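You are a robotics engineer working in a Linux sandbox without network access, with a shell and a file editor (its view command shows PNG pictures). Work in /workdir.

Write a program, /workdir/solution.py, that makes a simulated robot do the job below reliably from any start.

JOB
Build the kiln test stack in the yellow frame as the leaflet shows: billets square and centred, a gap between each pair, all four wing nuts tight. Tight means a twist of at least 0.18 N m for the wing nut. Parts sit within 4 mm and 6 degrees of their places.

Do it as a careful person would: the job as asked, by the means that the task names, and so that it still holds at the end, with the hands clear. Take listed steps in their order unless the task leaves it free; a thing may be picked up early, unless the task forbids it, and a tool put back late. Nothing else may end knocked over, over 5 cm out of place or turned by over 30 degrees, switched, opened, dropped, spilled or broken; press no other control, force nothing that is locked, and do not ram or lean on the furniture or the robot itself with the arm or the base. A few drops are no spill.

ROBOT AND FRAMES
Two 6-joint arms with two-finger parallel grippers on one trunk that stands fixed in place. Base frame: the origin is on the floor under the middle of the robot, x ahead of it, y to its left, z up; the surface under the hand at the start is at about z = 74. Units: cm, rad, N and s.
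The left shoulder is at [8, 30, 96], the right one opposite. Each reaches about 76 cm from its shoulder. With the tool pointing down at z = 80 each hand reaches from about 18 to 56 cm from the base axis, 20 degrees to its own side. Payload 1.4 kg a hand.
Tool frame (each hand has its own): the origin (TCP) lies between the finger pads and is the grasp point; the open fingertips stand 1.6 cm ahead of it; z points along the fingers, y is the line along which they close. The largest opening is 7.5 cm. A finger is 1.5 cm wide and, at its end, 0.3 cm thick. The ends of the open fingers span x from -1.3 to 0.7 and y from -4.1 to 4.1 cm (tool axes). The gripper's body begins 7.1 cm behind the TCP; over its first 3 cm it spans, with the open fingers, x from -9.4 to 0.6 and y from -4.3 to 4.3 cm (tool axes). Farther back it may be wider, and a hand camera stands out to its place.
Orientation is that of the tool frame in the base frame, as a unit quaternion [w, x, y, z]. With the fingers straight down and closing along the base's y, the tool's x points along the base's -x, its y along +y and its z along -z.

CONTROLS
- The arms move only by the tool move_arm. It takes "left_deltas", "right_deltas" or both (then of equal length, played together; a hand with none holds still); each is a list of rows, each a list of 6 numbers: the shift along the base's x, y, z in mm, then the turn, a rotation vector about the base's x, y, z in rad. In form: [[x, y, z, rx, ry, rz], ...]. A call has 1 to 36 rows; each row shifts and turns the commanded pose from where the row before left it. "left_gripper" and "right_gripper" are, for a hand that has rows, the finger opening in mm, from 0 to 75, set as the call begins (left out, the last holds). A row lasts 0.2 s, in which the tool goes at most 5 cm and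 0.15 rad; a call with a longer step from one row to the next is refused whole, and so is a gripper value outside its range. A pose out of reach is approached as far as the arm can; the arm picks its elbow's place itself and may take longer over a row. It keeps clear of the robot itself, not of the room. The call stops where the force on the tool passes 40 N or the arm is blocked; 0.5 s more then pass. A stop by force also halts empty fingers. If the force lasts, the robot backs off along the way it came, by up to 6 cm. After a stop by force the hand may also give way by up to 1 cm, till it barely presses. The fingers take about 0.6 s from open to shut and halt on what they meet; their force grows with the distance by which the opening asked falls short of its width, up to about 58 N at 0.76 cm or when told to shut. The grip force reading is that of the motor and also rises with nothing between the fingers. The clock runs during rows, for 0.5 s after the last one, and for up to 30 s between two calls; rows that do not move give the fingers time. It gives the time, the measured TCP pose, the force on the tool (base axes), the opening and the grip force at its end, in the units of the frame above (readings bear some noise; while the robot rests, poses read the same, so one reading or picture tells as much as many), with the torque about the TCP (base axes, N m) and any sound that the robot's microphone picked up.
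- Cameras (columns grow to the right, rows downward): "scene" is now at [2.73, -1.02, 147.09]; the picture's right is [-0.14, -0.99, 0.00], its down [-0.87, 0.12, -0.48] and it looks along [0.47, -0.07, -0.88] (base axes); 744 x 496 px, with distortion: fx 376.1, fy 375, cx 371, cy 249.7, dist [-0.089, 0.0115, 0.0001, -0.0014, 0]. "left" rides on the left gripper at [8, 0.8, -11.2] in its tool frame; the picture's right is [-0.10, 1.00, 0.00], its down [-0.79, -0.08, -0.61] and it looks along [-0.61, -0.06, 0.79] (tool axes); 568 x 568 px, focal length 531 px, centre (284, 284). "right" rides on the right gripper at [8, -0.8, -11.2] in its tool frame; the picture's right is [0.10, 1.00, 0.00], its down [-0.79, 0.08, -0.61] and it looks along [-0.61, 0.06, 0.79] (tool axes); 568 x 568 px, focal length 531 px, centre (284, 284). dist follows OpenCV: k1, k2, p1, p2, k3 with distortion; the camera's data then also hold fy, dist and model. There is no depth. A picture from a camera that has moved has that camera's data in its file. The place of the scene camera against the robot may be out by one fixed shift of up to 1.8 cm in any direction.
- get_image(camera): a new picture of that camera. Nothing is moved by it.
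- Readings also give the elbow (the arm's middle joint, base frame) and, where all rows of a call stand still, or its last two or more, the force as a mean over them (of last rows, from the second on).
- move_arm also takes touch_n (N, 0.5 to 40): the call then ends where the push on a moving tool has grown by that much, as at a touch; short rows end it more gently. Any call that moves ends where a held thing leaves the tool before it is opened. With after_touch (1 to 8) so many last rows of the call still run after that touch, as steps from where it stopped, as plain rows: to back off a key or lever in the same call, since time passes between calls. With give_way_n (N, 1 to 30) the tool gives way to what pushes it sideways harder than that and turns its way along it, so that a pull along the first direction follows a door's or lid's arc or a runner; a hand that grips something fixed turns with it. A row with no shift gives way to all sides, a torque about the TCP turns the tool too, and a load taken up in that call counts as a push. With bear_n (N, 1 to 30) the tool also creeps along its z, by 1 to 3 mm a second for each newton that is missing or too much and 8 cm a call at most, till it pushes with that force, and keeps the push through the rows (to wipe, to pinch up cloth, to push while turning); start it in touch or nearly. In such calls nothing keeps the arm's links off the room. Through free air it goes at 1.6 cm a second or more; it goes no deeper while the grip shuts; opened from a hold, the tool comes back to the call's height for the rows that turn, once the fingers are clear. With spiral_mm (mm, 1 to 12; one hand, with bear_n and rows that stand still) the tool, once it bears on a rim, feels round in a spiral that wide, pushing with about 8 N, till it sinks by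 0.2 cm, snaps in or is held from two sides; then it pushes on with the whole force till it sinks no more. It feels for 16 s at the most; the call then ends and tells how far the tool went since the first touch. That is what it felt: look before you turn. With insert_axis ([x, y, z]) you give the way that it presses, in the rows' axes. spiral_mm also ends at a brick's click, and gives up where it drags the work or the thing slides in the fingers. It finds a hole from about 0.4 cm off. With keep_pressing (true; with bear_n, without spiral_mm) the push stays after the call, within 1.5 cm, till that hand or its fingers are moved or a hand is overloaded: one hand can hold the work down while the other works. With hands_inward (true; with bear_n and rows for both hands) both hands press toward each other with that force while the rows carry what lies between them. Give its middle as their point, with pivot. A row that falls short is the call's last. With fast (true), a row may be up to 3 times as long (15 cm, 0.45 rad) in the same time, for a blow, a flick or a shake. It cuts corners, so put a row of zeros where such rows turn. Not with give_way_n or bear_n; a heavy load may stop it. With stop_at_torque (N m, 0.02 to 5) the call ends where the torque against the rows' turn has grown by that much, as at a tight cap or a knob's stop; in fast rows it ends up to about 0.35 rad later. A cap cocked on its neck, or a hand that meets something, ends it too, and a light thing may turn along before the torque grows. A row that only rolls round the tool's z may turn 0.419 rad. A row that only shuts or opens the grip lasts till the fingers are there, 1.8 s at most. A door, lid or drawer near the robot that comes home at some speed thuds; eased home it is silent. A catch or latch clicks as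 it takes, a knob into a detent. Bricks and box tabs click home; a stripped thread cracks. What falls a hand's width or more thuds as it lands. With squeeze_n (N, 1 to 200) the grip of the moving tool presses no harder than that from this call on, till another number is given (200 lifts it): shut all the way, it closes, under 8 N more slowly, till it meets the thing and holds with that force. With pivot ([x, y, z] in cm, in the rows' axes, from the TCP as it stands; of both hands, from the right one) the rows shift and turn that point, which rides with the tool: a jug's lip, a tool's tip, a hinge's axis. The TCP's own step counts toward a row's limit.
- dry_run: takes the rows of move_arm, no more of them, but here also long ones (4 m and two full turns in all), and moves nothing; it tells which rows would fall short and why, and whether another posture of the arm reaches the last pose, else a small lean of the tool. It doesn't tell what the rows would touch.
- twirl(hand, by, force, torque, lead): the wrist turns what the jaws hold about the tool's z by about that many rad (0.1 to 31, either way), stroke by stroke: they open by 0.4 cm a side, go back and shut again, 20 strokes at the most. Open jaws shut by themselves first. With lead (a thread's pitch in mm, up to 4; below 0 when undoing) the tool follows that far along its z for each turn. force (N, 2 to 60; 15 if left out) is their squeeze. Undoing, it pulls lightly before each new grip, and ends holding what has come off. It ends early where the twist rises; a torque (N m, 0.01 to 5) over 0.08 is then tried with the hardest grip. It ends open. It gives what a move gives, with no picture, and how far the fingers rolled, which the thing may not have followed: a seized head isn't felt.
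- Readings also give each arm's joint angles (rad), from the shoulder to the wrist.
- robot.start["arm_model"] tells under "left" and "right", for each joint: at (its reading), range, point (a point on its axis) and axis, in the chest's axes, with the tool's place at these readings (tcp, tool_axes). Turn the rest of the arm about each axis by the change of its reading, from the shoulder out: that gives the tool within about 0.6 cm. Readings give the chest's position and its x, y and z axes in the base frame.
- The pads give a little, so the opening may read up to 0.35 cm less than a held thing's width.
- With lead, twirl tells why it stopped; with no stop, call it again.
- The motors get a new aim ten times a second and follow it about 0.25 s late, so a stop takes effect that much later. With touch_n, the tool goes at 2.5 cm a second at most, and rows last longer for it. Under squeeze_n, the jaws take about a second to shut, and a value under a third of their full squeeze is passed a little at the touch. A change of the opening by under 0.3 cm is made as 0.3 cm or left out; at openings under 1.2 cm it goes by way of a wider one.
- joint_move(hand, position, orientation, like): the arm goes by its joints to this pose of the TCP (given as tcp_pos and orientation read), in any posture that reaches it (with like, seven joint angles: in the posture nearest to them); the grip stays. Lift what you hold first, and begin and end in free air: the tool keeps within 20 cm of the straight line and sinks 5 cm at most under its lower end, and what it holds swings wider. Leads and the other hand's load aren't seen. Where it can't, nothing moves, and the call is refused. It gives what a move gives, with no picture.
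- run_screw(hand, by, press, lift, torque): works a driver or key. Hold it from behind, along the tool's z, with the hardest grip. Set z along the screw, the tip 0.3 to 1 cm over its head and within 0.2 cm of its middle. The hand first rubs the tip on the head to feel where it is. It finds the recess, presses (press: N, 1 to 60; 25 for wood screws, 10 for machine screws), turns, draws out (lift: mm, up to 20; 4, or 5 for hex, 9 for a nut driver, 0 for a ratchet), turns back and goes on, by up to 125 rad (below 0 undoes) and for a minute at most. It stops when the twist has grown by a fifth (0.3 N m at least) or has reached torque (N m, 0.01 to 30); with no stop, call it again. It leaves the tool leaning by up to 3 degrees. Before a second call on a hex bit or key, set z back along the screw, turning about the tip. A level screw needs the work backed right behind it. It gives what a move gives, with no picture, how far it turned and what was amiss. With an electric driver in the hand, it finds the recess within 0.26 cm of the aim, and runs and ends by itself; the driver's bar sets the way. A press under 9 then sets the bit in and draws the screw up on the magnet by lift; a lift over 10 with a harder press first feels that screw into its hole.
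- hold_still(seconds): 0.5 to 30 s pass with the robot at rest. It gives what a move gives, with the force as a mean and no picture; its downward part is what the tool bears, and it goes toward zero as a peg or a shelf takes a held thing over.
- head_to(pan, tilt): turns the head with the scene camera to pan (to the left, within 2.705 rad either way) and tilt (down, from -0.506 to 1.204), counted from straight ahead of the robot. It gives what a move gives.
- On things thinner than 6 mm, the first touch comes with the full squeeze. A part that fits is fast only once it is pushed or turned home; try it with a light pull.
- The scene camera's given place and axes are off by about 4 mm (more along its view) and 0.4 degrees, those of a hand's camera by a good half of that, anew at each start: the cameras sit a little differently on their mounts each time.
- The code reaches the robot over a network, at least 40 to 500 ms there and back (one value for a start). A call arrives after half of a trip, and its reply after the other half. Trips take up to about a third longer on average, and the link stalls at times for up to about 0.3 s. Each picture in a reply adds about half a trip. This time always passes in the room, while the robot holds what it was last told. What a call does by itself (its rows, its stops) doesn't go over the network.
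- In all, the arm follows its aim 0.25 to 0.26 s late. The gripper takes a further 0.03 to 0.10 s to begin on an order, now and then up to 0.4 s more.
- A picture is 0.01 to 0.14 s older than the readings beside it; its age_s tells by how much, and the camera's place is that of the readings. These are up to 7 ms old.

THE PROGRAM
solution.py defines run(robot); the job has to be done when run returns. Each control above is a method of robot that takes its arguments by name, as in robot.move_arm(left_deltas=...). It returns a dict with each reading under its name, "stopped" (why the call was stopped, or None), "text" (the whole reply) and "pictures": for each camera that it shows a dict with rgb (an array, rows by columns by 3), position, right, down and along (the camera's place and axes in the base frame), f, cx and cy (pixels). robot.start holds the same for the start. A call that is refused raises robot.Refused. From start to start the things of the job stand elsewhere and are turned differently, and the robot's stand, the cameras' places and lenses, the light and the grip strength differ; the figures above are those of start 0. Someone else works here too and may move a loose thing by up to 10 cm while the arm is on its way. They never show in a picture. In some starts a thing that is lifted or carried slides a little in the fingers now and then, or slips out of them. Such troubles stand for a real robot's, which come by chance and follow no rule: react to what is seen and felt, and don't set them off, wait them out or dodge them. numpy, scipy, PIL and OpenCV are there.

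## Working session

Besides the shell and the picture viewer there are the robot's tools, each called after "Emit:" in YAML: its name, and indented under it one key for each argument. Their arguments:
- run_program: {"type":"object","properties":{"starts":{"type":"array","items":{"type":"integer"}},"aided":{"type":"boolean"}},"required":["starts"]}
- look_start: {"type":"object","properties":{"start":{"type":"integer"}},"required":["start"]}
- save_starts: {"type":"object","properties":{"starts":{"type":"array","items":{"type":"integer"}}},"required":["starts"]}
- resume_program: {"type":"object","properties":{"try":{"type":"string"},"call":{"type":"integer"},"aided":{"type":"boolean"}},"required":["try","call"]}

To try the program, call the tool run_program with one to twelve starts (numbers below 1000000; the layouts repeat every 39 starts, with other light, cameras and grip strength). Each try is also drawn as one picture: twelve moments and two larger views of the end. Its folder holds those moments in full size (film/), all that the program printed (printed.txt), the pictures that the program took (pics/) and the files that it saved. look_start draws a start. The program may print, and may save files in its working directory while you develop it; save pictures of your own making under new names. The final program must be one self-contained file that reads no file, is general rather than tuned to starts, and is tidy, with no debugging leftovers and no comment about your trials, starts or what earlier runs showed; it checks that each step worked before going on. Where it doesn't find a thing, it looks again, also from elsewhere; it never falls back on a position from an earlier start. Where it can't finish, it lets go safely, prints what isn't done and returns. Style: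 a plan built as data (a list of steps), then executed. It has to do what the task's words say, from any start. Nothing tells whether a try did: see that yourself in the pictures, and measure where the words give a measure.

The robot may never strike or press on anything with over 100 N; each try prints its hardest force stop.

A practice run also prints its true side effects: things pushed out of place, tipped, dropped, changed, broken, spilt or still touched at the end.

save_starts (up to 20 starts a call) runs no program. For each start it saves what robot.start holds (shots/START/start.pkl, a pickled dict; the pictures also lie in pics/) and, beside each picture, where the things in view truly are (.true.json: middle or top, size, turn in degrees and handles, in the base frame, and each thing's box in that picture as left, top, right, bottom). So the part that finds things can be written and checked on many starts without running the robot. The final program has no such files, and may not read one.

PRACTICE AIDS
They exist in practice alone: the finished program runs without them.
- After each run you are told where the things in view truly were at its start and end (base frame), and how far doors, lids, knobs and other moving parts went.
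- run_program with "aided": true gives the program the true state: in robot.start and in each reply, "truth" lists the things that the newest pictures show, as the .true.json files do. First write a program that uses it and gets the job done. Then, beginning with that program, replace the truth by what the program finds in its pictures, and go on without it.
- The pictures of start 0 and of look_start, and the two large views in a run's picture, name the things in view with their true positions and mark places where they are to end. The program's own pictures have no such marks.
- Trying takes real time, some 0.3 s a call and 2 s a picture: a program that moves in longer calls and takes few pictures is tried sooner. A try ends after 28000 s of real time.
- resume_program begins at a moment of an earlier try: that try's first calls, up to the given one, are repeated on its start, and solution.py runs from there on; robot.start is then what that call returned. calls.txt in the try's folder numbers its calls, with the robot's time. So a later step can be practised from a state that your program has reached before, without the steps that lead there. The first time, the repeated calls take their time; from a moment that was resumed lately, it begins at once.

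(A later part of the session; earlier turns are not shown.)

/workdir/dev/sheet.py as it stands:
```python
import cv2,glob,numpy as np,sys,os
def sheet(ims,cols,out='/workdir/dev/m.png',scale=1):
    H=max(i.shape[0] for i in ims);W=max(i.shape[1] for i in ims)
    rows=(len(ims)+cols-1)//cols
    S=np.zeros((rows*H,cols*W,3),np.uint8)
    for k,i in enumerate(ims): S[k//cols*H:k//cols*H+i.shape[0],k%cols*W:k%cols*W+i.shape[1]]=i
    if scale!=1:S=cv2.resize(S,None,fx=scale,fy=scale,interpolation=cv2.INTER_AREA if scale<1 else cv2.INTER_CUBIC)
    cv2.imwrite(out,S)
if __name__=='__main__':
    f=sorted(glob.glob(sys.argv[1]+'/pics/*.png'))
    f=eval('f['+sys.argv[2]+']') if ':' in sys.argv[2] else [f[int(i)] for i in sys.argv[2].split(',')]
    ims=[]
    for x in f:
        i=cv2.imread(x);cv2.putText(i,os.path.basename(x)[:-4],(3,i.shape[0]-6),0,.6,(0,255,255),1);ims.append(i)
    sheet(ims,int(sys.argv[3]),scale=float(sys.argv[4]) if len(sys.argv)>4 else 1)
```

```bash
cd /workdir; cat src/h_parts.py
```

```text
# ---------------------------------------------------------------- billets, stickers and bars

HOVER = 4.5
HALF_TURN = flat(0, 0, 0, np.pi)


def grips_of(part):
    """Tool poses in a part's frame with the hand facing along its x, and what each costs."""
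    grips, costs, height = [], [], height_of(part)
    for pitch, back, lift in itertools.product((-0.15, 0, 0.15, 0.3, 0.42, 0.54, 0.66),
                                               (-3, -1.5, 0, 1.2, 2.2, 3.3, 4.4, 5.5, 7, 8.6), (0.3, 0.8)):
        low = height / 2 - 1.5 + lift / 2 if is_on_edge(part) else lift - height * (0.5 if is_strip(part) else 0.4)
        R = turn(-Y * pitch) @ DOWN
        grips.append(pose((-back - 0.8 * np.sin(pitch), 0, low + TIP[2] * np.cos(pitch) + 0.6 * abs(np.sin(pitch))), R))
        x, _, z = carry(inverse(grips[-1]), (-ROD_X - 0.2 if is_strip(part) else -9.6, 0, height / 2))
        blind_end = (8 - x) / (11.2 + z) < 0.21
        costs.append(0.06 * back ** 2 + 3 * (pitch - 0.2) ** 2 + 2.5 * (lift - 0.3) + 3 * blind_end)
    return np.array(grips), np.array(costs)


def bearing_of(arm, T):
    return np.arctan2(*(T[:3, 3] - arm.points[0])[1::-1])


def tightness(arm, Q):
    """A cost for postures near the ends of the joints' ranges."""
    room = np.minimum(Q - arm.limits[:, 0], arm.limits[:, 1] - Q)
    room[..., 2] = np.minimum(room[..., 2], Q[..., 2] - STRAIGHT_ELBOW)
    return (10 * np.maximum(0.2 - room, 0)).sum(-1)


def access(room, arm, part, tools, rise, openings, spare=0.0, table=False):
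    """For tool poses at a part: the cost of coming down to each from above, and the best opening."""
    heights = np.linspace(0, rise, max(3, int(rise / 2.5) + 1))
    Q, reached = arm.solve([[raised(T, height) for height in heights] for T in tools])
    reached = reached.all(1) & (Q[..., 2] > STRAIGHT_ELBOW + spare).all(1)
    costs = np.full((len(openings), len(tools)), np.inf)
    if reached.any():
        for i, opening in enumerate(openings):
            gap = arm_clearance(arm, Q[reached], room.things(part), opening, table=table).min(1)
            cost = tightness(arm, Q[reached]).max(1) + 4 * np.maximum(0.5 - gap, 0) + 0.5 * i
            costs[i, reached] = np.where(gap > -0.05, cost, np.inf)
    return costs.min(0) + room.variety(len(tools)), np.array(openings)[costs.argmin(0)]


def pick_options(room, arm, part):
    """For each grip its cost at the part, the opening, and the way round that the part is taken."""
    grips, _ = grips_of(part)
    openings = width_of(part) + np.array([1.7, 1.1, 0.7])
    options = [access(room, arm, part, part.T @ way @ grips, HOVER, openings, 0.12, part.fallen) for way in (pose(), HALF_TURN)]
    costs, openings = np.array(options).swapaxes(0, 1)
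    way = costs.argmin(0)
    crossing = 0.1 * max(0, arm.sign * (room.frame.T[1, 3] - part.T[1, 3]))
    return costs.min(0) + crossing, openings[way, np.arange(len(grips))], way


def entry_height(part, goal):
    """How far above its goal a part is clear of the rods, or of what lies on the table."""
    if lies_low(goal):
        return HOVER
    return TABLE + ROD_TOP + HEIGHT[part.kind] / 2 - goal[2, 3] + 1.2


def place_options(room, arm, part, goal, grips):
    rise = entry_height(part, goal)
    costs = np.array([access(room, arm, part, goal @ way @ grips, rise, [width_of(part) + 0.8])[0] for way in (pose(), HALF_TURN)])
    return costs.min(0), costs.argmin(0)


class Move:
    """How one arm takes a part and lays it down at a goal."""

    def __init__(self, cost, arm, part, grip, opening, goal):
        self.cost, self.arm, self.part, self.grip, self.opening, self.goal = cost, arm, part, grip, opening, goal


def plan_move(room, part, goal, picks, reach=5.6):
    """The best move of a part to a goal, or None; reach is how far from its middle it may be held."""
    grips, grip_costs = grips_of(part)
    moves = []
    for arm, (costs, openings, ways) in picks.items():
        usable = np.flatnonzero(np.isfinite(costs) & (np.abs(grips[:, 0, 3]) < reach + 0.6))
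        if len(usable):
            place_costs, place_ways = place_options(room, arm, part, goal, grips[usable])
            total = (costs + grip_costs)[usable] + place_costs + 0.5 * arm.is_parked()
            i, best = total.argmin(), usable[total.argmin()]
            flip = HALF_TURN if ways[best] else pose()
            end = goal @ HALF_TURN if ways[best] != place_ways[i] else goal
            moves.append(Move(total[i], arm, part, flip @ grips[best], openings[best], end))
    return cheapest(moves)


def cheapest(plans):
    return min((plan for plan in plans if plan and np.isfinite(plan.cost)), key=lambda plan: plan.cost, default=None)


def all_picks(room, part):
    return {arm: pick_options(room, arm, part) for arm in room.arms}


def datum(part):
    """The pose from which grips are reckoned: the fingers close level on a nut that has rolled."""
    return spun(part.T, np.cross(Z, part.T[:3, 2])) if part.kind == "nut" and not is_upright(part) else part.T


def is_pinch(part, grip):
    """Whether a grip holds a nut across its hub, not by the ends of its wings."""
    return part.kind == "nut" and abs(grip[0, 1]) < 0.5


def reach_down(arm, tool, level):
    """Lowers the fingers till they just touch a surface, to get at a wing that lies on it."""
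    tool = raised(tool, level - lowest_of(tool, FINGER_ENDS))
    arm.line(raised(tool, 0.7))
    arm.settle(arm.tool(dipped(arm, arm.solve(tool, arm.q)[0], -0.7)), 0.15, depth=0.2, tries=2)
    dip(arm, lowest_of(arm.tool(), FINGER_ENDS) - level + 0.1)
    note("reached", twist_between(tool, arm.tool()), arm.force)
    check(lowest_of(arm.tool(), FINGER_ENDS) < level + 0.6, "the fingers met something")


def pick(room, move):
    arm, part = move.arm, move.part
    room.go(arm, arm.solve(raised(datum(part) @ move.grip, HOVER))[0], move.opening)
    room.confirm(arm, part)
    tool = datum(part) @ move.grip
    gap = arm_clearance(arm, arm.solve([tool], arm.q)[0], room.things(part), move.opening, table=False)
    check(gap > -0.25, "there is no room for the fingers at the %s" % part.kind)
    above = shifted(tool, 1.6 * Z if part.kind == "nut" else (min(height_of(part), 3) + 0.3) * part.T[:3, 2])
    arm.line(above)
    width, leeway = (1.55, 0.75) if is_pinch(part, move.grip) else (width_of(part), 0.5)
    arm.settle(above, 0.3 * (move.opening - width), depth=0.3, tries=3)
    if part.kind == "nut" and not is_upright(part):
        reach_down(arm, tool, lowest_of(part.T, NUT_CORNERS))
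    else:
        arm.line(tool)
        check(arm.tool()[2, 3] < tool[2, 3] + 0.7, "the fingers met something")
        arm.settle(tool, 0.17, tries=2)
    arm.set_fingers(0)
    note("closed", arm.opening, arm.force)
    check(abs(arm.opening - width) < leeway, "the fingers missed the %s" % part.kind)
    part.placed = False
    closing = arm.tool()[:3, 1]
    part.T = shifted(part.T, closing * (closing @ (arm.tool()[:3, 3] - part.T[:3, 3])))
    arm.hold(part)
    arm.taken_at = arm.tool()
    check(arm.line(raised(arm.tool(), HOVER - 1)), "the %s didn't come up" % part.kind)
    room.see_held(arm)


def tool_for(arm, goal):
    """The tool pose that has the held part at a goal. A nut's skew in the fingers is of no account."""
    by_wings = arm.held.kind == "nut" and not is_pinch(arm.held, inverse(arm.grip))
    return goal @ inverse(spun(arm.grip, Y) if by_wings else arm.grip)


def ends_of(arm):
    """Where the rods enter the held part, or like points on a billet, in the tool frame."""
    if arm.held.kind == "nut":
        return arm.grip[None, :3, 3]
    return carry(arm.grip, [(end * ROD_X, 0, -HEIGHT[arm.held.kind] / 2) for end in (-1, 1)])


def let_go(arm, rest, rise):
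    """Opens the fingers, which leaves the held part at the pose rest, and draws the hand up."""
    part, arm.held = arm.held, None
    part.T = rest
    arm.set_fingers(width_of(part) + 0.9)
    arm.line(raised(arm.tool(), rise), 2.5)


def lay_down(room, arm, goal, within):
    part = arm.held
    rise = entry_height(part, goal)
    Q, reached = arm.solve(raised(tool_for(arm, goal), rise))
    check(reached, "the place is out of reach with this grip")
    room.go(arm, Q)
    room.see_held(arm)
    check(arm.line(raised(tool_for(arm, goal), 1.2), 2), "the %s met something" % part.kind)
    room.see_held(arm)
    arm.settle(raised(tool_for(arm, goal), 0.5), within, ends_of(arm), depth=0.3)
    arm.line(raised(tool_for(arm, goal), -0.05))
    note("down", twist_between(goal, part.T), arm.force)
    let_go(arm, goal, min(rise, 6))


def dipped(arm, q, depth):
    """The posture that is lower by a turn of the shoulder alone."""
    return q - np.eye(6)[1] * depth / arm.jacobian(q)[2, 1]


class HoleSearch:
    """Weighs, tap by tap, how far a strip's holes may truly be from where the camera puts them."""

    HOLES = np.array([(-ROD_X, 0, 0), (ROD_X, 0, 0)])

    def __init__(self, entry, random):
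        self.entry = entry
        self.errors = random.normal(0, 0.11, (800, 1, 2)) + random.normal(0, 0.05, (800, 1, 1)) * ((0, -1), (0, 1))
        self.weights = np.ones(len(self.errors))

    def chances(self, offsets):
        return 0.9 * np.exp(-(np.linalg.norm(offsets + self.errors, axis=-1) / 0.15) ** 4)

    def aim(self):
        """The pose over the rods at which both holes are likeliest to go in."""
        options = np.vstack([np.zeros((1, 2, 2)), -self.errors[:200 * (self.weights != 1).any()]])
        best = max(options, key=lambda offsets: self.weights @ self.chances(offsets).prod(1))
        return self.entry @ flat(*best.mean(0), 0, (best[1, 1] - best[0, 1]) / (2 * ROD_X))

    def tapped(self, T, entered):
        chances = self.chances((carry(inverse(self.entry) @ T, self.HOLES) - self.HOLES)[:, :2])
        self.weights *= np.where(entered, chances + 0.05, 1 - chances).prod(1)


def hover_over(room, arm, goal, looks):
    """Brings the held part to where a dip of the shoulder alone takes it down to the goal."""
    for _ in range(max(1, looks)):
        if looks:
            room.see_held(arm)
        before = arm.q
        above = arm.tool(dipped(arm, arm.solve(tool_for(arm, goal), arm.q)[0], -0.5))
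        arm.settle(above, 0.07, ends_of(arm), depth=0.25, tries=6 if looks else 4)
        if np.abs(arm.q - before).max() < 0.01:
            break


def dip(arm, depth):
    arm.follow([dipped(arm, arm.q, depth * share) for share in eased(abs(depth), 0.3)], touching=depth > 0)


def find_rods(room, arm, entry):
    """Taps the held strip on the rods' tops till both have entered its holes."""
    part, search = arm.held, HoleSearch(entry, room.random)
    for tap in range(18):
        hover_over(room, arm, search.aim(), 0 if tap % 4 else 3)
        dip(arm, part.T[2, 3] - entry[2, 3] + 0.85)
        note("dipped", twist_between(entry, part.T), arm.force)
        if part.T[2, 3] < entry[2, 3] - 0.2:
            room.see_held(arm)
        heights = carry(arm.tool(), ends_of(arm))[:, 2] - TABLE - ROD_TOP
        note("heights", heights, twist_between(entry, part.T))
        if heights.max() < -0.28:
            return
        search.tapped(part.T, heights < -0.45)
        dip(arm, heights.min() - 0.6)
    raise Trouble("the %s's holes don't find the rods" % part.kind)


def thread_on(room, arm, goal):
    """Lowers a sticker or bar over its two rods."""
    part = arm.held
    rise = entry_height(part, goal)
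    Q, reached = arm.solve(raised(tool_for(arm, goal), rise))
    check(reached, "the rods are out of reach with this grip")
    room.go(arm, Q)
    find_rods(room, arm, raised(goal, rise - 1.2))
    for _ in range(3):
        arm.line(raised(tool_for(arm, goal), 0.1), 1.5)
        note("down", twist_between(goal, part.T), arm.force)
        if part.T[2, 3] < goal[2, 3] + 1.5:
            return let_go(arm, goal, min(rise, 6))
        arm.relax()
        room.see_held(arm)
    raise Trouble("the %s sticks on the rods" % part.kind)


def sits_at(part, goal):
    offset, angle = part.T[:3, 3] - goal[:3, 3], abs(wrapped(yaw_of(part.T) - yaw_of(goal), np.pi))
    note("placed", part.kind, offset, np.degrees(angle))
    return norm(offset[:2]) < (0.4 if is_strip(part) else 0.27) and abs(offset[2]) < 0.45 and angle < 0.04


def stack_part(room, kind, goal):
    """Brings a part of this kind to its place in the stack."""
    for _ in range(8):
        if room.placed_at(kind, goal):
            return
        parts = room.loose(kind)
        check(parts, "no loose %s is in sight" % kind)
        picks = {part: all_picks(room, part) for part in [part for part in parts if not lies_low(part.T)] or parts}
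        move = cheapest([plan_move(room, part, goal, options) for part, options in picks.items()])
        if not move:
            bring_nearer(room, picks, goal)
            continue
        arm, part = move.arm, move.part
        note("move", kind, arm.side, move.cost, part.T[:2, 3], move.grip[:3, 3], np.arccos(-move.grip[2, 2]), move.opening)
        pick(room, move)
        if is_strip(part):
            thread_on(room, arm, move.goal)
        else:
            lay_down(room, arm, move.goal, 0.1)
        if not (room.find_again(arm, part) or room.oversee([part])):
            room.forget(part)
            raise Trouble("the %s isn't where it was laid" % kind)
        part.placed = sits_at(part, goal)
        if part.placed and is_strip(part):
            part.T = move.goal
    raise Trouble("the %s can't be brought to its place" % kind)


def true_up(room, kind, *goals):
    """Checks a pair of billets from above. One that is off its place is laid anew, allowing for the hand camera's error."""
    aims = list(goals)
    for _ in range(5):
        for aim in aims:
            stack_part(room, kind, aim)
        parts = [room.placed_at(kind, goal) for goal in goals]
        believed = [part.T[:3, 3] for part in parts]
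        room.oversee(parts)
        astray = [i for i, part in enumerate(parts) if not sits_at(part, goals[i])]
        if not astray:
            room.top_billets = kind, *goals
            return
        i = astray[0]
        aims[i] = shifted(goals[i], np.clip(believed[i] - parts[i].T[:3, 3], -0.2, 0.2))
        parts[i].placed = False
    raise Trouble("the %s billets don't lie square and centred" % kind)
```

```bash
cd /workdir; grep -v "candidate\|scene\|survey" runs/042_start203/notes.txt | cut -c1-160 | sed -n '14,110p'
```

```text
31 nut 0.42 (0.67 126) [57.26 -65.85 74.00] 146.26 -0.00 0.00 <2>
31 nut 0.38 none [55.28 -63.92 75.00] <3>
31 nut move right 2.07 [57.26 -65.85 74.00] True 0.60 [28.27 -60.73 74.00] -0.00
33 fit right (nut) 0.57 85 0.90 [0.06 -0.08 0.18 | -0.2 -0.2 0.0]
33 found nut False [57.26 -65.85 74.00] 146.26 <4>
33 TROUBLE set on a wing nut the nut isn't where it was
40 nut 0.38 none [55.31 -63.94 75.00] <6>
40 nut 0.38 none [55.31 -63.94 75.00] <7>
42 nut 0.38 none [55.31 -63.94 75.00] <8>
42 nut 0.38 none [55.31 -63.94 75.00] <9>
44 nut 0.38 none [55.31 -63.94 75.00] <10>
44 nut 0.38 none [55.31 -63.94 75.00] <11>
46 nut 0.59 (0.82 178) [33.60 -67.38 74.86] 89.88 89.30 -10.16 <12>
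46 nut 0.38 none [34.34 -65.61 75.00] <13>
46 nut move right 3.38 [33.60 -67.38 74.86] False 1.71 [35.33 -65.74 74.86] 1.57
48 fit right (nut) 0.77 127 3.39 [-0.14 -0.04 -0.20 | 0.1 0.1 -0.0]
48 found nut True [34.13 -66.59 74.86] 89.72 <14>
49 settle 0 0.10
52 settle 2 0.32
53 reached [-0.04 -0.03 0.87 | -0.0 0.4 -0.2] [-2.10 2.30 7.70]
53 TROUBLE set on a wing nut the fingers met something
60 nut 0.63 (0.90 194) [33.46 -67.16 74.86] 89.59 89.50 -3.58 <16>
60 nut 0.38 none [34.36 -65.66 75.00] <17>
60 nut move right 3.01 [33.46 -67.16 74.86] False 1.71 [29.39 -74.82 74.86] 1.57
62 fit right (nut) 0.75 124 2.32 [-0.10 -0.03 -0.13 | 0.1 0.1 -0.0]
62 found nut True [33.98 -66.58 74.86] 90.08 <18>
63 settle 0 0.13
65 settle 1 0.11
66 reached [0.13 -0.15 0.78 | -0.8 -0.3 0.3] [-1.80 1.60 4.50]
66 TROUBLE set on a wing nut the fingers met something
74 fit left (frame) 0.80 279 0.72 [0.03 -0.08 0.02 | -0.0 -0.0 0.0]
74 nut 0.38 none [32.86 -5.93 75.00] <20>
74 nut 0.38 none [32.86 -5.93 75.00] <21>
78 fit right (frame) 0.80 143 2.43 [0.06 -0.04 -0.04 | -0.1 0.0 -0.0]
78 nut 0.38 none [32.86 -5.93 75.00] <22>
78 nut 0.38 none [32.86 -5.93 75.00] <23>
83 fit left (frame) 0.80 403 0.91 [-0.01 -0.02 0.02 | -0.0 0.0 -0.1]
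83 nut 0.38 none [32.86 -5.93 75.00] <24>
83 nut 0.38 none [32.86 -5.93 75.00] <25>
87 nut 0.60 (0.91 216) [34.14 -66.81 74.86] 89.11 89.52 -1.93 <26>
87 nut 0.38 none [34.37 -65.66 75.00] <27>
87 nut move right 4.02 [34.14 -66.81 74.86] False 1.71 [34.14 -66.91 74.86] 1.57
89 fit right (nut) 0.84 142 0.45 [0.04 -0.01 -0.05 | 0.0 0.0 -0.0]
89 found nut True [33.82 -66.56 74.86] 90.44 <28>
90 settle 0 0.13
93 settle 2 0.35
94 reached [-0.02 -0.01 0.74 | 0.0 -0.1 -0.4] [0.50 1.80 6.40]
94 TROUBLE set on a wing nut the fingers met something
101 nut 0.65 (0.84 181) [33.38 -67.01 74.86] 89.49 89.69 -2.33 <30>
101 nut 0.38 none [34.37 -65.68 75.00] <31>
104 nut 0.62 (0.94 193) [52.19 15.29 74.00] -175.03 -0.00 0.00 <32>
104 nut 0.38 none [52.05 14.84 75.00] <33>
104 nut move right 4.14 [33.38 -67.01 74.86] False 2.17 [36.03 -67.43 74.86] 1.57
107 fit right (nut) 0.76 129 4.32 [-0.09 0.02 -0.14 | 0.1 0.1 -0.0]
107 found nut True [34.11 -66.60 74.86] 90.83 <34>
108 settle 0 0.14
111 settle 2 0.04
112 reached [0.16 -0.22 0.54 | -0.8 -0.3 0.3] [-0.70 -0.80 5.00]
113 closed 3.88 [-0.40 1.50 3.70]
115 held nut (0.58 82) [-0.02 0.08 0.20 | 0.6 1.1 -0.1] <35>
115 held nut (0.67 97) [-0.24 0.09 0.30 | 0.5 2.2 -0.3] <36>
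115 held nut (0.70 101) [-0.45 0.09 0.38 | 0.6 2.3 -0.3] <37>
117 held nut (0.84 123) [-0.23 -0.00 0.07 | -0.3 0.1 -0.4] <38>
118 set down [-0.05 -0.29 0.46 | 0.4 0.5 -0.0] [0.20 -0.90 4.00]
121 nut 0.61 (0.84 271) [36.52 -67.41 74.86] 134.02 90.19 17.50 <39>
121 nut move right 5.83 [36.52 -67.41 74.86] False -0.79 [33.27 -64.85 74.25] 0.29
124 fit right (nut) 0.39 61 5.04 [0.12 0.09 -0.09 | 0.2 -0.1 0.0]
124 found nut False [36.52 -67.41 74.86] 134.02 <40>
124 TROUBLE set on a wing nut the nut isn't where it was
131 nut 0.55 (0.90 182) [37.95 25.24 74.00] 142.68 -0.00 0.00 <42>
131 nut 0.38 none [37.68 24.94 75.00] <43>
133 nut 0.58 (0.90 202) [52.13 15.10 74.00] -174.77 -0.00 -0.00 <44>
133 nut 0.38 none [52.05 14.84 75.00] <45>
136 nut 0.58 (0.92 205) [36.27 -68.23 74.86] 133.83 90.48 17.30 <46>
136 nut 0.38 none [36.72 -66.52 75.00] <47>
136 nut move right 7.45 [36.27 -68.23 74.86] False -0.80 [34.71 -70.64 74.25] 0.30
138 fit right (nut) 0.74 114 9.10 [0.14 0.09 -0.14 | 0.3 -0.2 0.0]
138 found nut True [35.59 -68.59 74.86] 136.41 <48>
140 settle 1 0.06
142 settle 1 0.11
143 reached [0.21 -0.33 0.41 | -0.5 -0.3 -0.1] [0.40 0.90 2.10]
144 closed 3.76 [-1.40 1.50 1.80]
146 held nut (0.78 106) [-0.08 0.01 0.20 | 0.2 -1.0 -0.2] <49>
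147 TROUBLE set on a wing nut the nut slipped out of the fingers
153 nut 0.64 (0.98 199) [46.02 -72.96 74.86] 106.83 90.22 17.34 <51>
153 nut 0.38 none [46.12 -71.53 75.00] <52>
153 nut move right 5.70 [46.02 -72.96 74.86] False -2.54 [27.73 -67.84 74.86] 1.57
155 fit right (nut) 0.88 119 0.78 [0.06 0.04 -0.05 | 0.1 0.0 0.0]
155 found nut True [45.52 -73.12 74.86] 107.90 <53>
156 settle 0 0.37
159 settle 2 0.11
160 reached [0.05 -0.13 0.39 | -0.6 -0.2 0.2] [-0.10 0.20 2.40]
161 closed 1.25 [-0.70 1.70 2.20]
163 held nut (0.28 34) [-0.02 0.03 -0.02 | -0.1 2.5 0.1] <54>
163 held nut (0.45 55) [0.10 -0.23 -0.07 | 0.4 2.0 0.2] <55>
163 held nut (0.60 65) [1.10 -0.21 -0.24 | 0.3 -5.0 0.3] <56>
165 held nut (0.57 62) [-0.01 -0.01 0.01 | -0.1 -0.2 0.3] <57>
```

```bash
cd /workdir; cat dev/ov.py; ls runs/042_start203 | head -30; python3 dev/ov.py 042_start203 2,4,6,8,10,14 3 0.6
```

```text
import sys,glob,cv2
from sheet import sheet
d=sorted(glob.glob(f'/workdir/runs/{sys.argv[1]}*'))[0]
sheet([cv2.imread(f'{d}/ov/{int(i):03d}.jpg') for i in sys.argv[2].split(',')],int(sys.argv[3]),scale=float(sys.argv[4]) if len(sys.argv)>4 else 1)
calls.txt
film
film.png
log.pkl
notes.txt
ov
pics
printed.txt
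solution.py
```

View /workdir/dev/m.png

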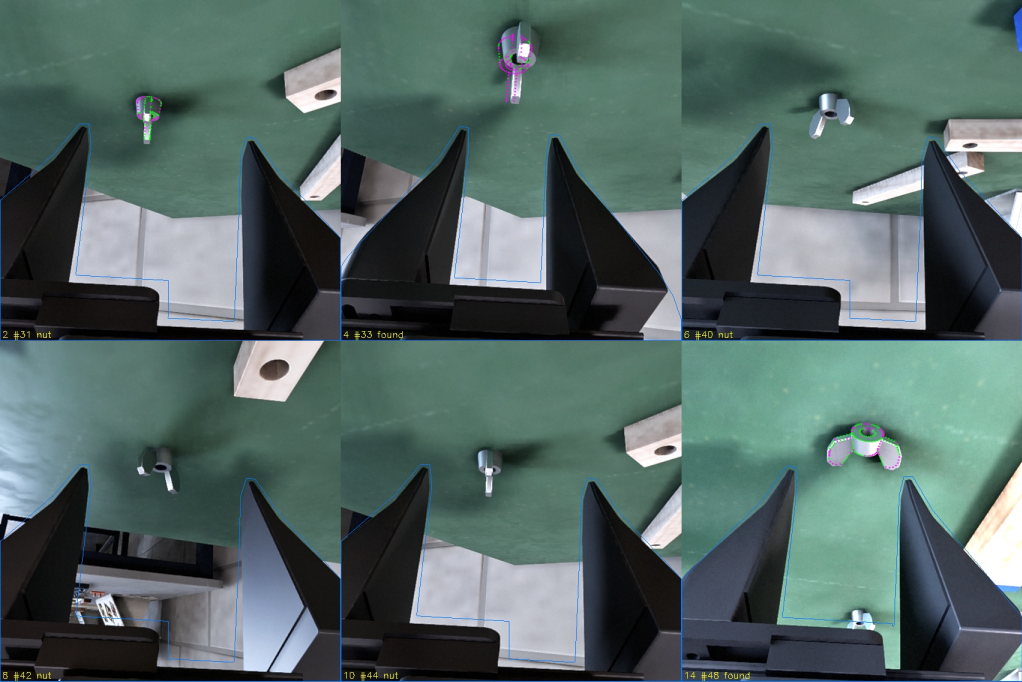

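```bash
cd /workdir; cat dev/rp.py; cat dev/runner.py; cat src/c_vision.py
```

```text
"""replays a run from a checkpoint: rp.go(run, ck, hook)"""
from dbg import *
from wrap import *
import runner as R, re
def go(run,ck,hook=None,notes=False,until=10**9):
    d=glob.glob(f'/workdir/runs/{run}*')[0]
    n=int(re.search(r'CHECKPOINT %s call (\d+)'%ck,open(d+'/notes.txt').read()).group(1)) if ck is not None else 0
    rb=Replay(d,n); rb.L=rb.L[:until]
    room=R.restore(d+f'/ck_{ck}.pkl',rb) if ck is not None else K.Room(rb)
    if notes: K.note=lambda *v,**k: print(rb.n,' '.join(R.fmt(x) for x in v)[:150])
    if hook: hook(room,rb)
    try:
        for step in K.make_plan()[(ck+1 if ck is not None else 0):]:
            if not K.carry_out(room,*step): break
    except End as e: print(e)
    return room
"""dev only: runs the plan with notes and checkpoints"""
import pickle,os,sys,time,traceback
import numpy as np, cv2
import kiln as K
from wrap import Logged
from dbg import draw
def fmt(v):
    if isinstance(v,(float,np.floating)): return '%.2f'%v
    if isinstance(v,np.ndarray):
        if v.shape==(6,): return '['+' '.join('%.2f'%x for x in v[:3])+' | '+' '.join('%.1f'%np.degrees(x) for x in v[3:])+']'
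        return '['+' '.join('%.2f'%x for x in v.ravel())+']'
    if isinstance(v,(list,tuple)): return '('+' '.join(fmt(x) for x in v)+')'
    return str(v)
class P(pickle.Pickler):
    def persistent_id(s,o):
        if isinstance(o,Logged): return 'robot'
        if isinstance(o,K.Shape):
            for k,v in K.SHAPES.items():
                if v is o: return 'shape:'+k
            if o is K.NUT_ANY_WAY: return 'NUT_ANY_WAY'
            for k,v in K.ON_EDGE.items():
                if v is o: return 'edge:'+k
def restore(path,robot):
    class U(pickle.Unpickler):
        def persistent_load(s,i): return robot if i=='robot' else K.SHAPES[i[6:]] if i.startswith('shape:') else K.ON_EDGE[i[5:]] if i.startswith('edge:') else getattr(K,i)
    return U(open(path,'rb')).load()
def setup(robot):
    robot=Logged(robot); f=open('notes.txt','w'); os.makedirs('ov',exist_ok=True); cnt=[0]
    def note(*v,view=None,things=(),**k):
        s='%d '%robot.n+' '.join(fmt(x) for x in v)
        if view is not None:
            cnt[0]+=1; cv2.imwrite('ov/%03d.jpg'%cnt[0],draw(view,[t for t in things if t],text=f'{cnt[0]} #{robot.n} {v[0]}')); s+=f' <{cnt[0]}>'
        print(s,file=f,flush=True)
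    K.note=note
    return robot
def checkpoint(room,name):
    P(open(f'ck_{name}.pkl','wb')).dump(room); K.note('CHECKPOINT',name,'call',room.robot.n,'t',max(a.reply.get('time',0) for a in room.arms))
def resume(robot,run,name):
    import glob
    return restore(glob.glob(f'/workdir/runs/{run}*')[0]+f'/ck_{name}.pkl',robot)
_resume=resume
def resume(robot,run,name):
    room=_resume(robot,run,name)
    if room.leaflet and not hasattr(room.leaflet.shape,'hulls'): room.leaflet.shape=K.Shape(boxes=room.leaflet.shape.boxes)
    return room
_resume2=resume
def resume(robot,run,name):
    room=_resume2(robot,run,name)
    if not hasattr(room,'blanks'): room.blanks=[]
    for a in room.arms:
        if not hasattr(a,'torque'): a.torque=np.zeros(3)
    return room
def full(robot,run=None,ck=None,stop=None,fix=None):
    import resource
    cv2.setNumThreads(1)
    robot=setup(robot)
    room=resume(robot,run,ck) if run else K.Room(robot)
    if fix: fix(room)
    plan=K.make_plan()
    try:
        for i in range(int(ck)+1 if run else 0,stop or len(plan)):
            K.note('STEP',i,plan[i][0])
            if not K.carry_out(room,*plan[i]):
                K.give_up(room,plan[i:]); break
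            checkpoint(room,i)
        else: print('done')
    except Exception:
        print(traceback.format_exc()[-900:])
    print('cpu %.0f s, mem %.0f MB'%(time.process_time(),resource.getrusage(resource.RUSAGE_SELF).ru_maxrss/1024))
_resume3=resume
def resume(robot,run,name):
    room=_resume3(robot,run,name)
    if not hasattr(room,'top_billets'): room.top_billets=None
    for p in room.parts+[room.frame,room.leaflet]:
        if not hasattr(p,'fallen'): p.fallen=False
    for a in room.arms:
        if not hasattr(a,'surprise'): a.surprise=0
    return room
# ---------------------------------------------------------------- pictures

class View:
    """A picture with the pose of its camera and a mask of what the robot hides in it."""

    def __init__(self, picture):
        self.rgb = np.asarray(picture["rgb"], np.float32)
        axes = np.array([picture["right"], picture["down"], picture["along"]]).T
        self.T = pose(picture["position"], Rotation.from_matrix(axes).as_matrix())
        self.focal = np.array([picture["f"], picture.get("fy", picture["f"])])
        self.centre = np.array([picture["cx"], picture["cy"]]) - 0.5
        self.dist = np.array(picture.get("dist", np.zeros(5)), float)
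        self.hidden = np.zeros(self.rgb.shape[:2], np.uint8)
        self.smooth = cv2.GaussianBlur(self.rgb, (0, 0), 0.7)
        self.floor = 0.15 * float(np.percentile(self.rgb, 90))
        self.edge_maps, self.materials = {}, {}

    def project(self, points):
        local = carry(inverse(self.T), points)
        xy = local[..., :2] / np.maximum(local[..., 2:], 0.5)
        if self.dist.any():
            k1, k2, p1, p2, k3 = self.dist
            x, y = xy[..., 0], xy[..., 1]
            r2 = np.minimum(x * x + y * y, 2.5)
            radial = 1 + r2 * (k1 + r2 * (k2 + r2 * k3))
            xy = np.stack([x * radial + 2 * p1 * x * y + p2 * (r2 + 2 * x * x),
                           y * radial + p1 * (r2 + 2 * y * y) + 2 * p2 * x * y], -1)
        return xy * self.focal + self.centre

    def rays(self, pixels):
        xy = (np.asarray(pixels, float).reshape(-1, 1, 2) - self.centre) / self.focal
        xy = cv2.undistortPoints(xy, np.eye(3), self.dist).reshape(-1, 2)
        return np.c_[xy, np.ones(len(xy))] @ self.T[:3, :3].T

    def on_level(self, pixels, z):
        rays, eye = self.rays(pixels), self.T[:3, 3]
        return eye + rays * ((z - eye[2]) / np.minimum(rays[:, 2:], -1e-3))

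    def shows(self, points, margin=3):
        pixels = self.project(points)
        limit = np.array(self.hidden.shape[::-1]) - 1 - margin
        inside = ((pixels >= margin) & (pixels <= limit)).all(-1)
        inside &= (points - self.T[:3, 3]) @ self.T[:3, 2] > 2
        return inside & (look_up(self.hidden, pixels) == 0)

    def paint(self, mask, corners):
        """Marks in a mask what the convex body with these corners covers."""
        if ((corners - self.T[:3, 3]) @ self.T[:3, 2]).max() > 1:
            cv2.fillConvexPoly(mask, cv2.convexHull(np.rint(self.project(corners)).astype(np.int32)), 1)

    def covered_by(self, things):
        """A mask of what some things cover."""
        mask = np.zeros_like(self.hidden)
        for thing in things:
            for solid in thing.shape.solids:
                self.paint(mask, carry(thing.T, list(itertools.product(*solid.T))))
        return mask

    def pixel_motion(self, points):
        """How the pixels of these points move as the points move (N x 2 x 3)."""
        here = self.project(points)
        return np.stack([(self.project(points + 0.01 * axis) - here) / 0.01 for axis in (X, Y, Z)], -1)

    def edge_map(self, blur):
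        """Edge direction as a doubled angle, scaled from 0 (no edge) to 1 (clear edge)."""
        if blur not in self.edge_maps:
            if blur == 0:
                tone = np.log(self.smooth + self.floor)
                gx, gy = (cv2.Sobel(tone, cv2.CV_32F, *order, scale=0.125) for order in ((1, 0), (0, 1)))
                xx, yy, xy = (gx * gx).sum(2), (gy * gy).sum(2), (gx * gy).sum(2)
                found = np.dstack([xx - yy, 2 * xy]) / (xx + yy + 0.07 ** 2)[..., None]
                found[self.hidden > 0] = 0
            else:
                found = cv2.GaussianBlur(self.edge_map(0), (0, 0), blur)
            self.edge_maps[blur] = found
        return self.edge_maps[blur]


def look_up(image, pixels):
    columns = np.clip(np.rint(pixels[..., 0]).astype(int), 0, image.shape[1] - 1)
    rows = np.clip(np.rint(pixels[..., 1]).astype(int), 0, image.shape[0] - 1)
    return image[rows, columns]


def interpolate(image, pixels):
    pixels = pixels.astype(np.float32)
    return cv2.remap(image, pixels[..., 0], pixels[..., 1], cv2.INTER_LINEAR, borderMode=cv2.BORDER_REPLICATE)


# ---------------------------------------------------------------- fitting shapes to edges

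def sliding(thing, along, across, angle):
    """Covariance of a thing that may slide and turn on a level support."""
    axes = np.kron(np.eye(2), turn(Z * yaw_of(thing.T)))
    return axes @ spread((along, across, 0), (0, 0, angle)) @ axes.T


def is_upright(part):
    return part.T[2, 2] > 0.9


def spinning(thing, angle, axis=2):
    """Covariance of a thing that may turn about one of its own axes."""
    twist = np.r_[0, 0, 0, angle * thing.T[:3, axis]]
    return np.outer(twist, twist)


def rocking(nut):
    """Covariance of a resting nut's lean: on its side it can roll and nod."""
    return (spinning(nut, 0.1) + spinning(nut, 0.04, 0)) * (not is_upright(nut))


class Edges:
    """The edge points of one thing that a view should show."""

    def __init__(self, view, thing, others, spacing=5.0):
        eye = view.T[:3, 3]
        local_eye = carry(inverse(thing.T), eye)
        step = spacing * max(norm(local_eye), 8.0) / view.focal[0]
        points, tangents = thing.shape.outline(local_eye, step)
        points, tangents = carry(thing.T, points), tangents @ thing.T[:3, :3].T
        keep = view.shows(points)
        for other in {thing, *others}:
            keep[keep] = ~other.covers(eye, points[keep], 0.0 if other is thing else 0.08)
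        self.view, self.thing, self.points = view, thing, points[keep]
        self.crosswise = np.abs(tangents[keep] @ thing.T[:3, 0]) < 0.7
        self.pixels = view.project(self.points)
        self.motion = view.pixel_motion(self.points)
        self.along = unit(np.einsum("nij,nj->ni", self.motion, tangents[keep]))
        self.across = self.along[:, ::-1] * [1, -1]

    def jacobian(self, nodes):
        """Pixel motion per twist of each free camera or thing (N x 2 x 6 per node)."""
        result = np.zeros((len(self.points), 2, 6 * len(nodes)))
        for i, node in enumerate(nodes):
            sign = 1 if node is self.thing else -1 if node is self.view else 0
            if sign:
                arm = self.points - node.T[:3, 3]
                result[:, :, 6 * i:6 * i + 3] = sign * self.motion
                result[:, :, 6 * i + 3:6 * i + 6] = sign * np.cross(arm[:, None, :], self.motion)
        return result

    def agreement(self, blur, moves=0.0):
        """How well the picture's edges run along these, for each set of pixel moves."""
        nx, ny = self.across.T
        found = look_up(self.view.edge_map(blur), self.pixels + moves)
        return found[..., 0] * (nx * nx - ny * ny) + found[..., 1] * 2 * nx * ny

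    def measure(self, reach):
        """Offset across each edge point to the picture's nearby edge, and its trust."""
        if not len(self.points):
            return np.zeros(0), np.zeros(0)
        offsets = np.arange(-reach - 1.5, reach + 1.6, 0.5)
        line = self.pixels[:, None] + offsets[None, :, None] * self.across[:, None]
        colours = sum(interpolate(self.view.smooth, line + side * self.along[:, None]) for side in (-1, 0, 1)) / 3
        slope = np.linalg.norm(colours[:, 2:] - colours[:, :-2], axis=2)
        contrast = slope / (colours[:, 1:-1].mean(2) + self.view.floor)
        before, middle, after = slope[:, :-2], slope[:, 1:-1], slope[:, 2:]
        trust = contrast[:, 1:-1] ** 2 / (contrast[:, 1:-1] ** 2 + 0.08 ** 2)
        trust *= (middle >= before) & (middle > after)
        appeal = trust * np.sqrt(middle) * np.exp(-0.5 * (offsets[2:-2] / (0.7 * reach)) ** 2)
        pick = np.arange(len(line)), appeal.argmax(1)
        bend = np.minimum(before[pick] - 2 * middle[pick] + after[pick], -1e-6)
        fraction = np.clip(0.25 * (before[pick] - after[pick]) / bend, -0.25, 0.25)
        return offsets[2:-2][pick[1]] + fraction, trust[pick]


class Fit:
    """Moves free cameras and things till the modelled edges lie on those in the pictures.

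    free maps each camera or thing that may move to the covariance of its present pose.
    """

    def __init__(self, views, things, free, screens=(), spacing=5.0):
        self.views, self.things, self.spacing = views, things, spacing
        self.screens = [*things, *screens]
        self.nodes = list(free)
        self.start = [node.T.copy() for node in self.nodes]
        size = 6 * len(free)
        self.prior = np.zeros((size, size))
        for i, covariance in enumerate(free.values()):
            self.prior[6 * i:6 * i + 6, 6 * i:6 * i + 6] = covariance + 1e-10 * np.eye(6)
        self.matched, self.covariance = {}, self.prior
        self.due = {thing: np.zeros(2) for thing in things}
        for edges in self.edges(spacing):
            self.due[edges.thing] += len(edges.points), edges.crosswise.sum()

    def edges(self, spacing):
        return [Edges(view, thing, self.screens, spacing) for view in self.views for thing in self.things]

    def moved(self):
        return np.concatenate([twist_between(T, node.T) for T, node in zip(self.start, self.nodes)])

    def move(self, twists):
        for node, twist in zip(self.nodes, twists.reshape(-1, 6)):
            node.T = nudged(node.T, twist)

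    def search(self, sigmas=2.5):
        """Grid search along the three ways of moving that shift the edges most."""
        root = np.linalg.cholesky(self.prior)
        limit = None
        while limit is None or limit > 2:
            sets = [edges for edges in self.edges(2 * self.spacing) if len(edges.points)]
            if not sets:
                break
            jacobians = [edges.jacobian(self.nodes) @ root for edges in sets]
            normal = np.vstack([np.einsum("ni,nij->nj", e.across, j) for e, j in zip(sets, jacobians)])
            power, ways = np.linalg.eigh(normal.T @ normal / len(normal))
            pixels, ways = np.sqrt(np.maximum(power[-3:], 1e-9)), ways[:, -3:]
            reach = np.minimum(sigmas * pixels, limit or np.inf)
            pitch = max(1.0, (np.prod(np.maximum(reach, reach.max() / 8)) / 700) ** (1 / 3))
            axes = [np.arange(-int(r / pitch), int(r / pitch) + 1) * pitch / p for r, p in zip(reach, pixels)]
            grid = np.stack(np.meshgrid(*axes), -1).reshape(-1, 3) @ ways.T
            blur = round(0.7 * pitch, 0)
            score = sum(e.agreement(blur, np.einsum("nij,gj->gni", j, grid, optimize=True)).sum(1)
                        for e, j in zip(sets, jacobians))
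            total = grid + np.linalg.solve(root, self.moved())
            self.move(root @ grid[np.argmax(score * np.exp(-0.01 * (total ** 2).sum(1)))])
            limit = min(2.5 * pitch, 0.6 * reach.max()) if pitch > 1 else 0
        return self

    def refine(self, reaches=(6, 4, 3, 2, 1.5)):
        stiffness = np.linalg.inv(self.prior)
        for reach in reaches:
            sets = self.edges(self.spacing)
            measured = [edges.measure(reach) for edges in sets]
            offset, trust = (np.concatenate(part) for part in zip(*measured))
            rows = np.vstack([np.einsum("ni,nij->nj", e.across, e.jacobian(self.nodes)) for e in sets])
            step, moved = np.zeros(len(stiffness)), self.moved()
            for scale in (reach, reach / 2, reach / 3):
                weight = trust / (1 + ((offset - rows @ step) / scale) ** 2) ** 2 / 1.5 ** 2
                information = rows.T @ (rows * weight[:, None])
                step = np.linalg.solve(information + stiffness, rows.T @ (weight * offset) - stiffness @ moved)
            self.move(step)
        self.matched = {thing: np.zeros(4) for thing in self.things}
        for edges, (offset, trust) in zip(sets, measured):
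            found = (trust > 0.3) & (np.abs(offset) < 1.2)
            self.matched[edges.thing] += found.sum(), len(found), found[edges.crosswise].sum(), edges.crosswise.sum()
        self.covariance = np.linalg.inv(information + stiffness)
        return self

    def best(self, starts, enough, *things):
        """Searches and refines from up to so many starts, till the support is enough. Keeps the best."""
        random, root = np.random.default_rng(0), np.linalg.cholesky(self.prior)
        results = []
        for start in range(starts):
            for node, T in zip(self.nodes, self.start):
                node.T = T
            if start:
                self.move(root @ random.normal(0, 1, len(root)))
            support, _ = self.search(3).refine().support(*things)
            surprise = norm(np.linalg.solve(root, self.moved())) ** 2
            results.append((support - 0.002 * surprise, [node.T for node in self.nodes], self.matched, self.covariance))
            if results[-1][0] > enough:
                break
        _, poses, self.matched, self.covariance = max(results, key=lambda result: result[0])
        for node, T in zip(self.nodes, poses):
            node.T = T
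        return self

    def support(self, *things):
        """The share of the expected edge points that were found, and how many that is.

        The long edges of a part that has slid along itself still fit, so its ends must show too.
        Edges that the fit has moved out of sight are still expected."""
        things = things or self.things
        found, expected, found_across, expected_across = sum(self.matched[thing] for thing in things)
        expected, expected_across = np.maximum((expected, expected_across), 0.85 * sum(self.due[thing] for thing in things))
        return min(found / max(expected, 1), 0.25 + (found_across + 3) / (expected_across + 3)), int(found)
```

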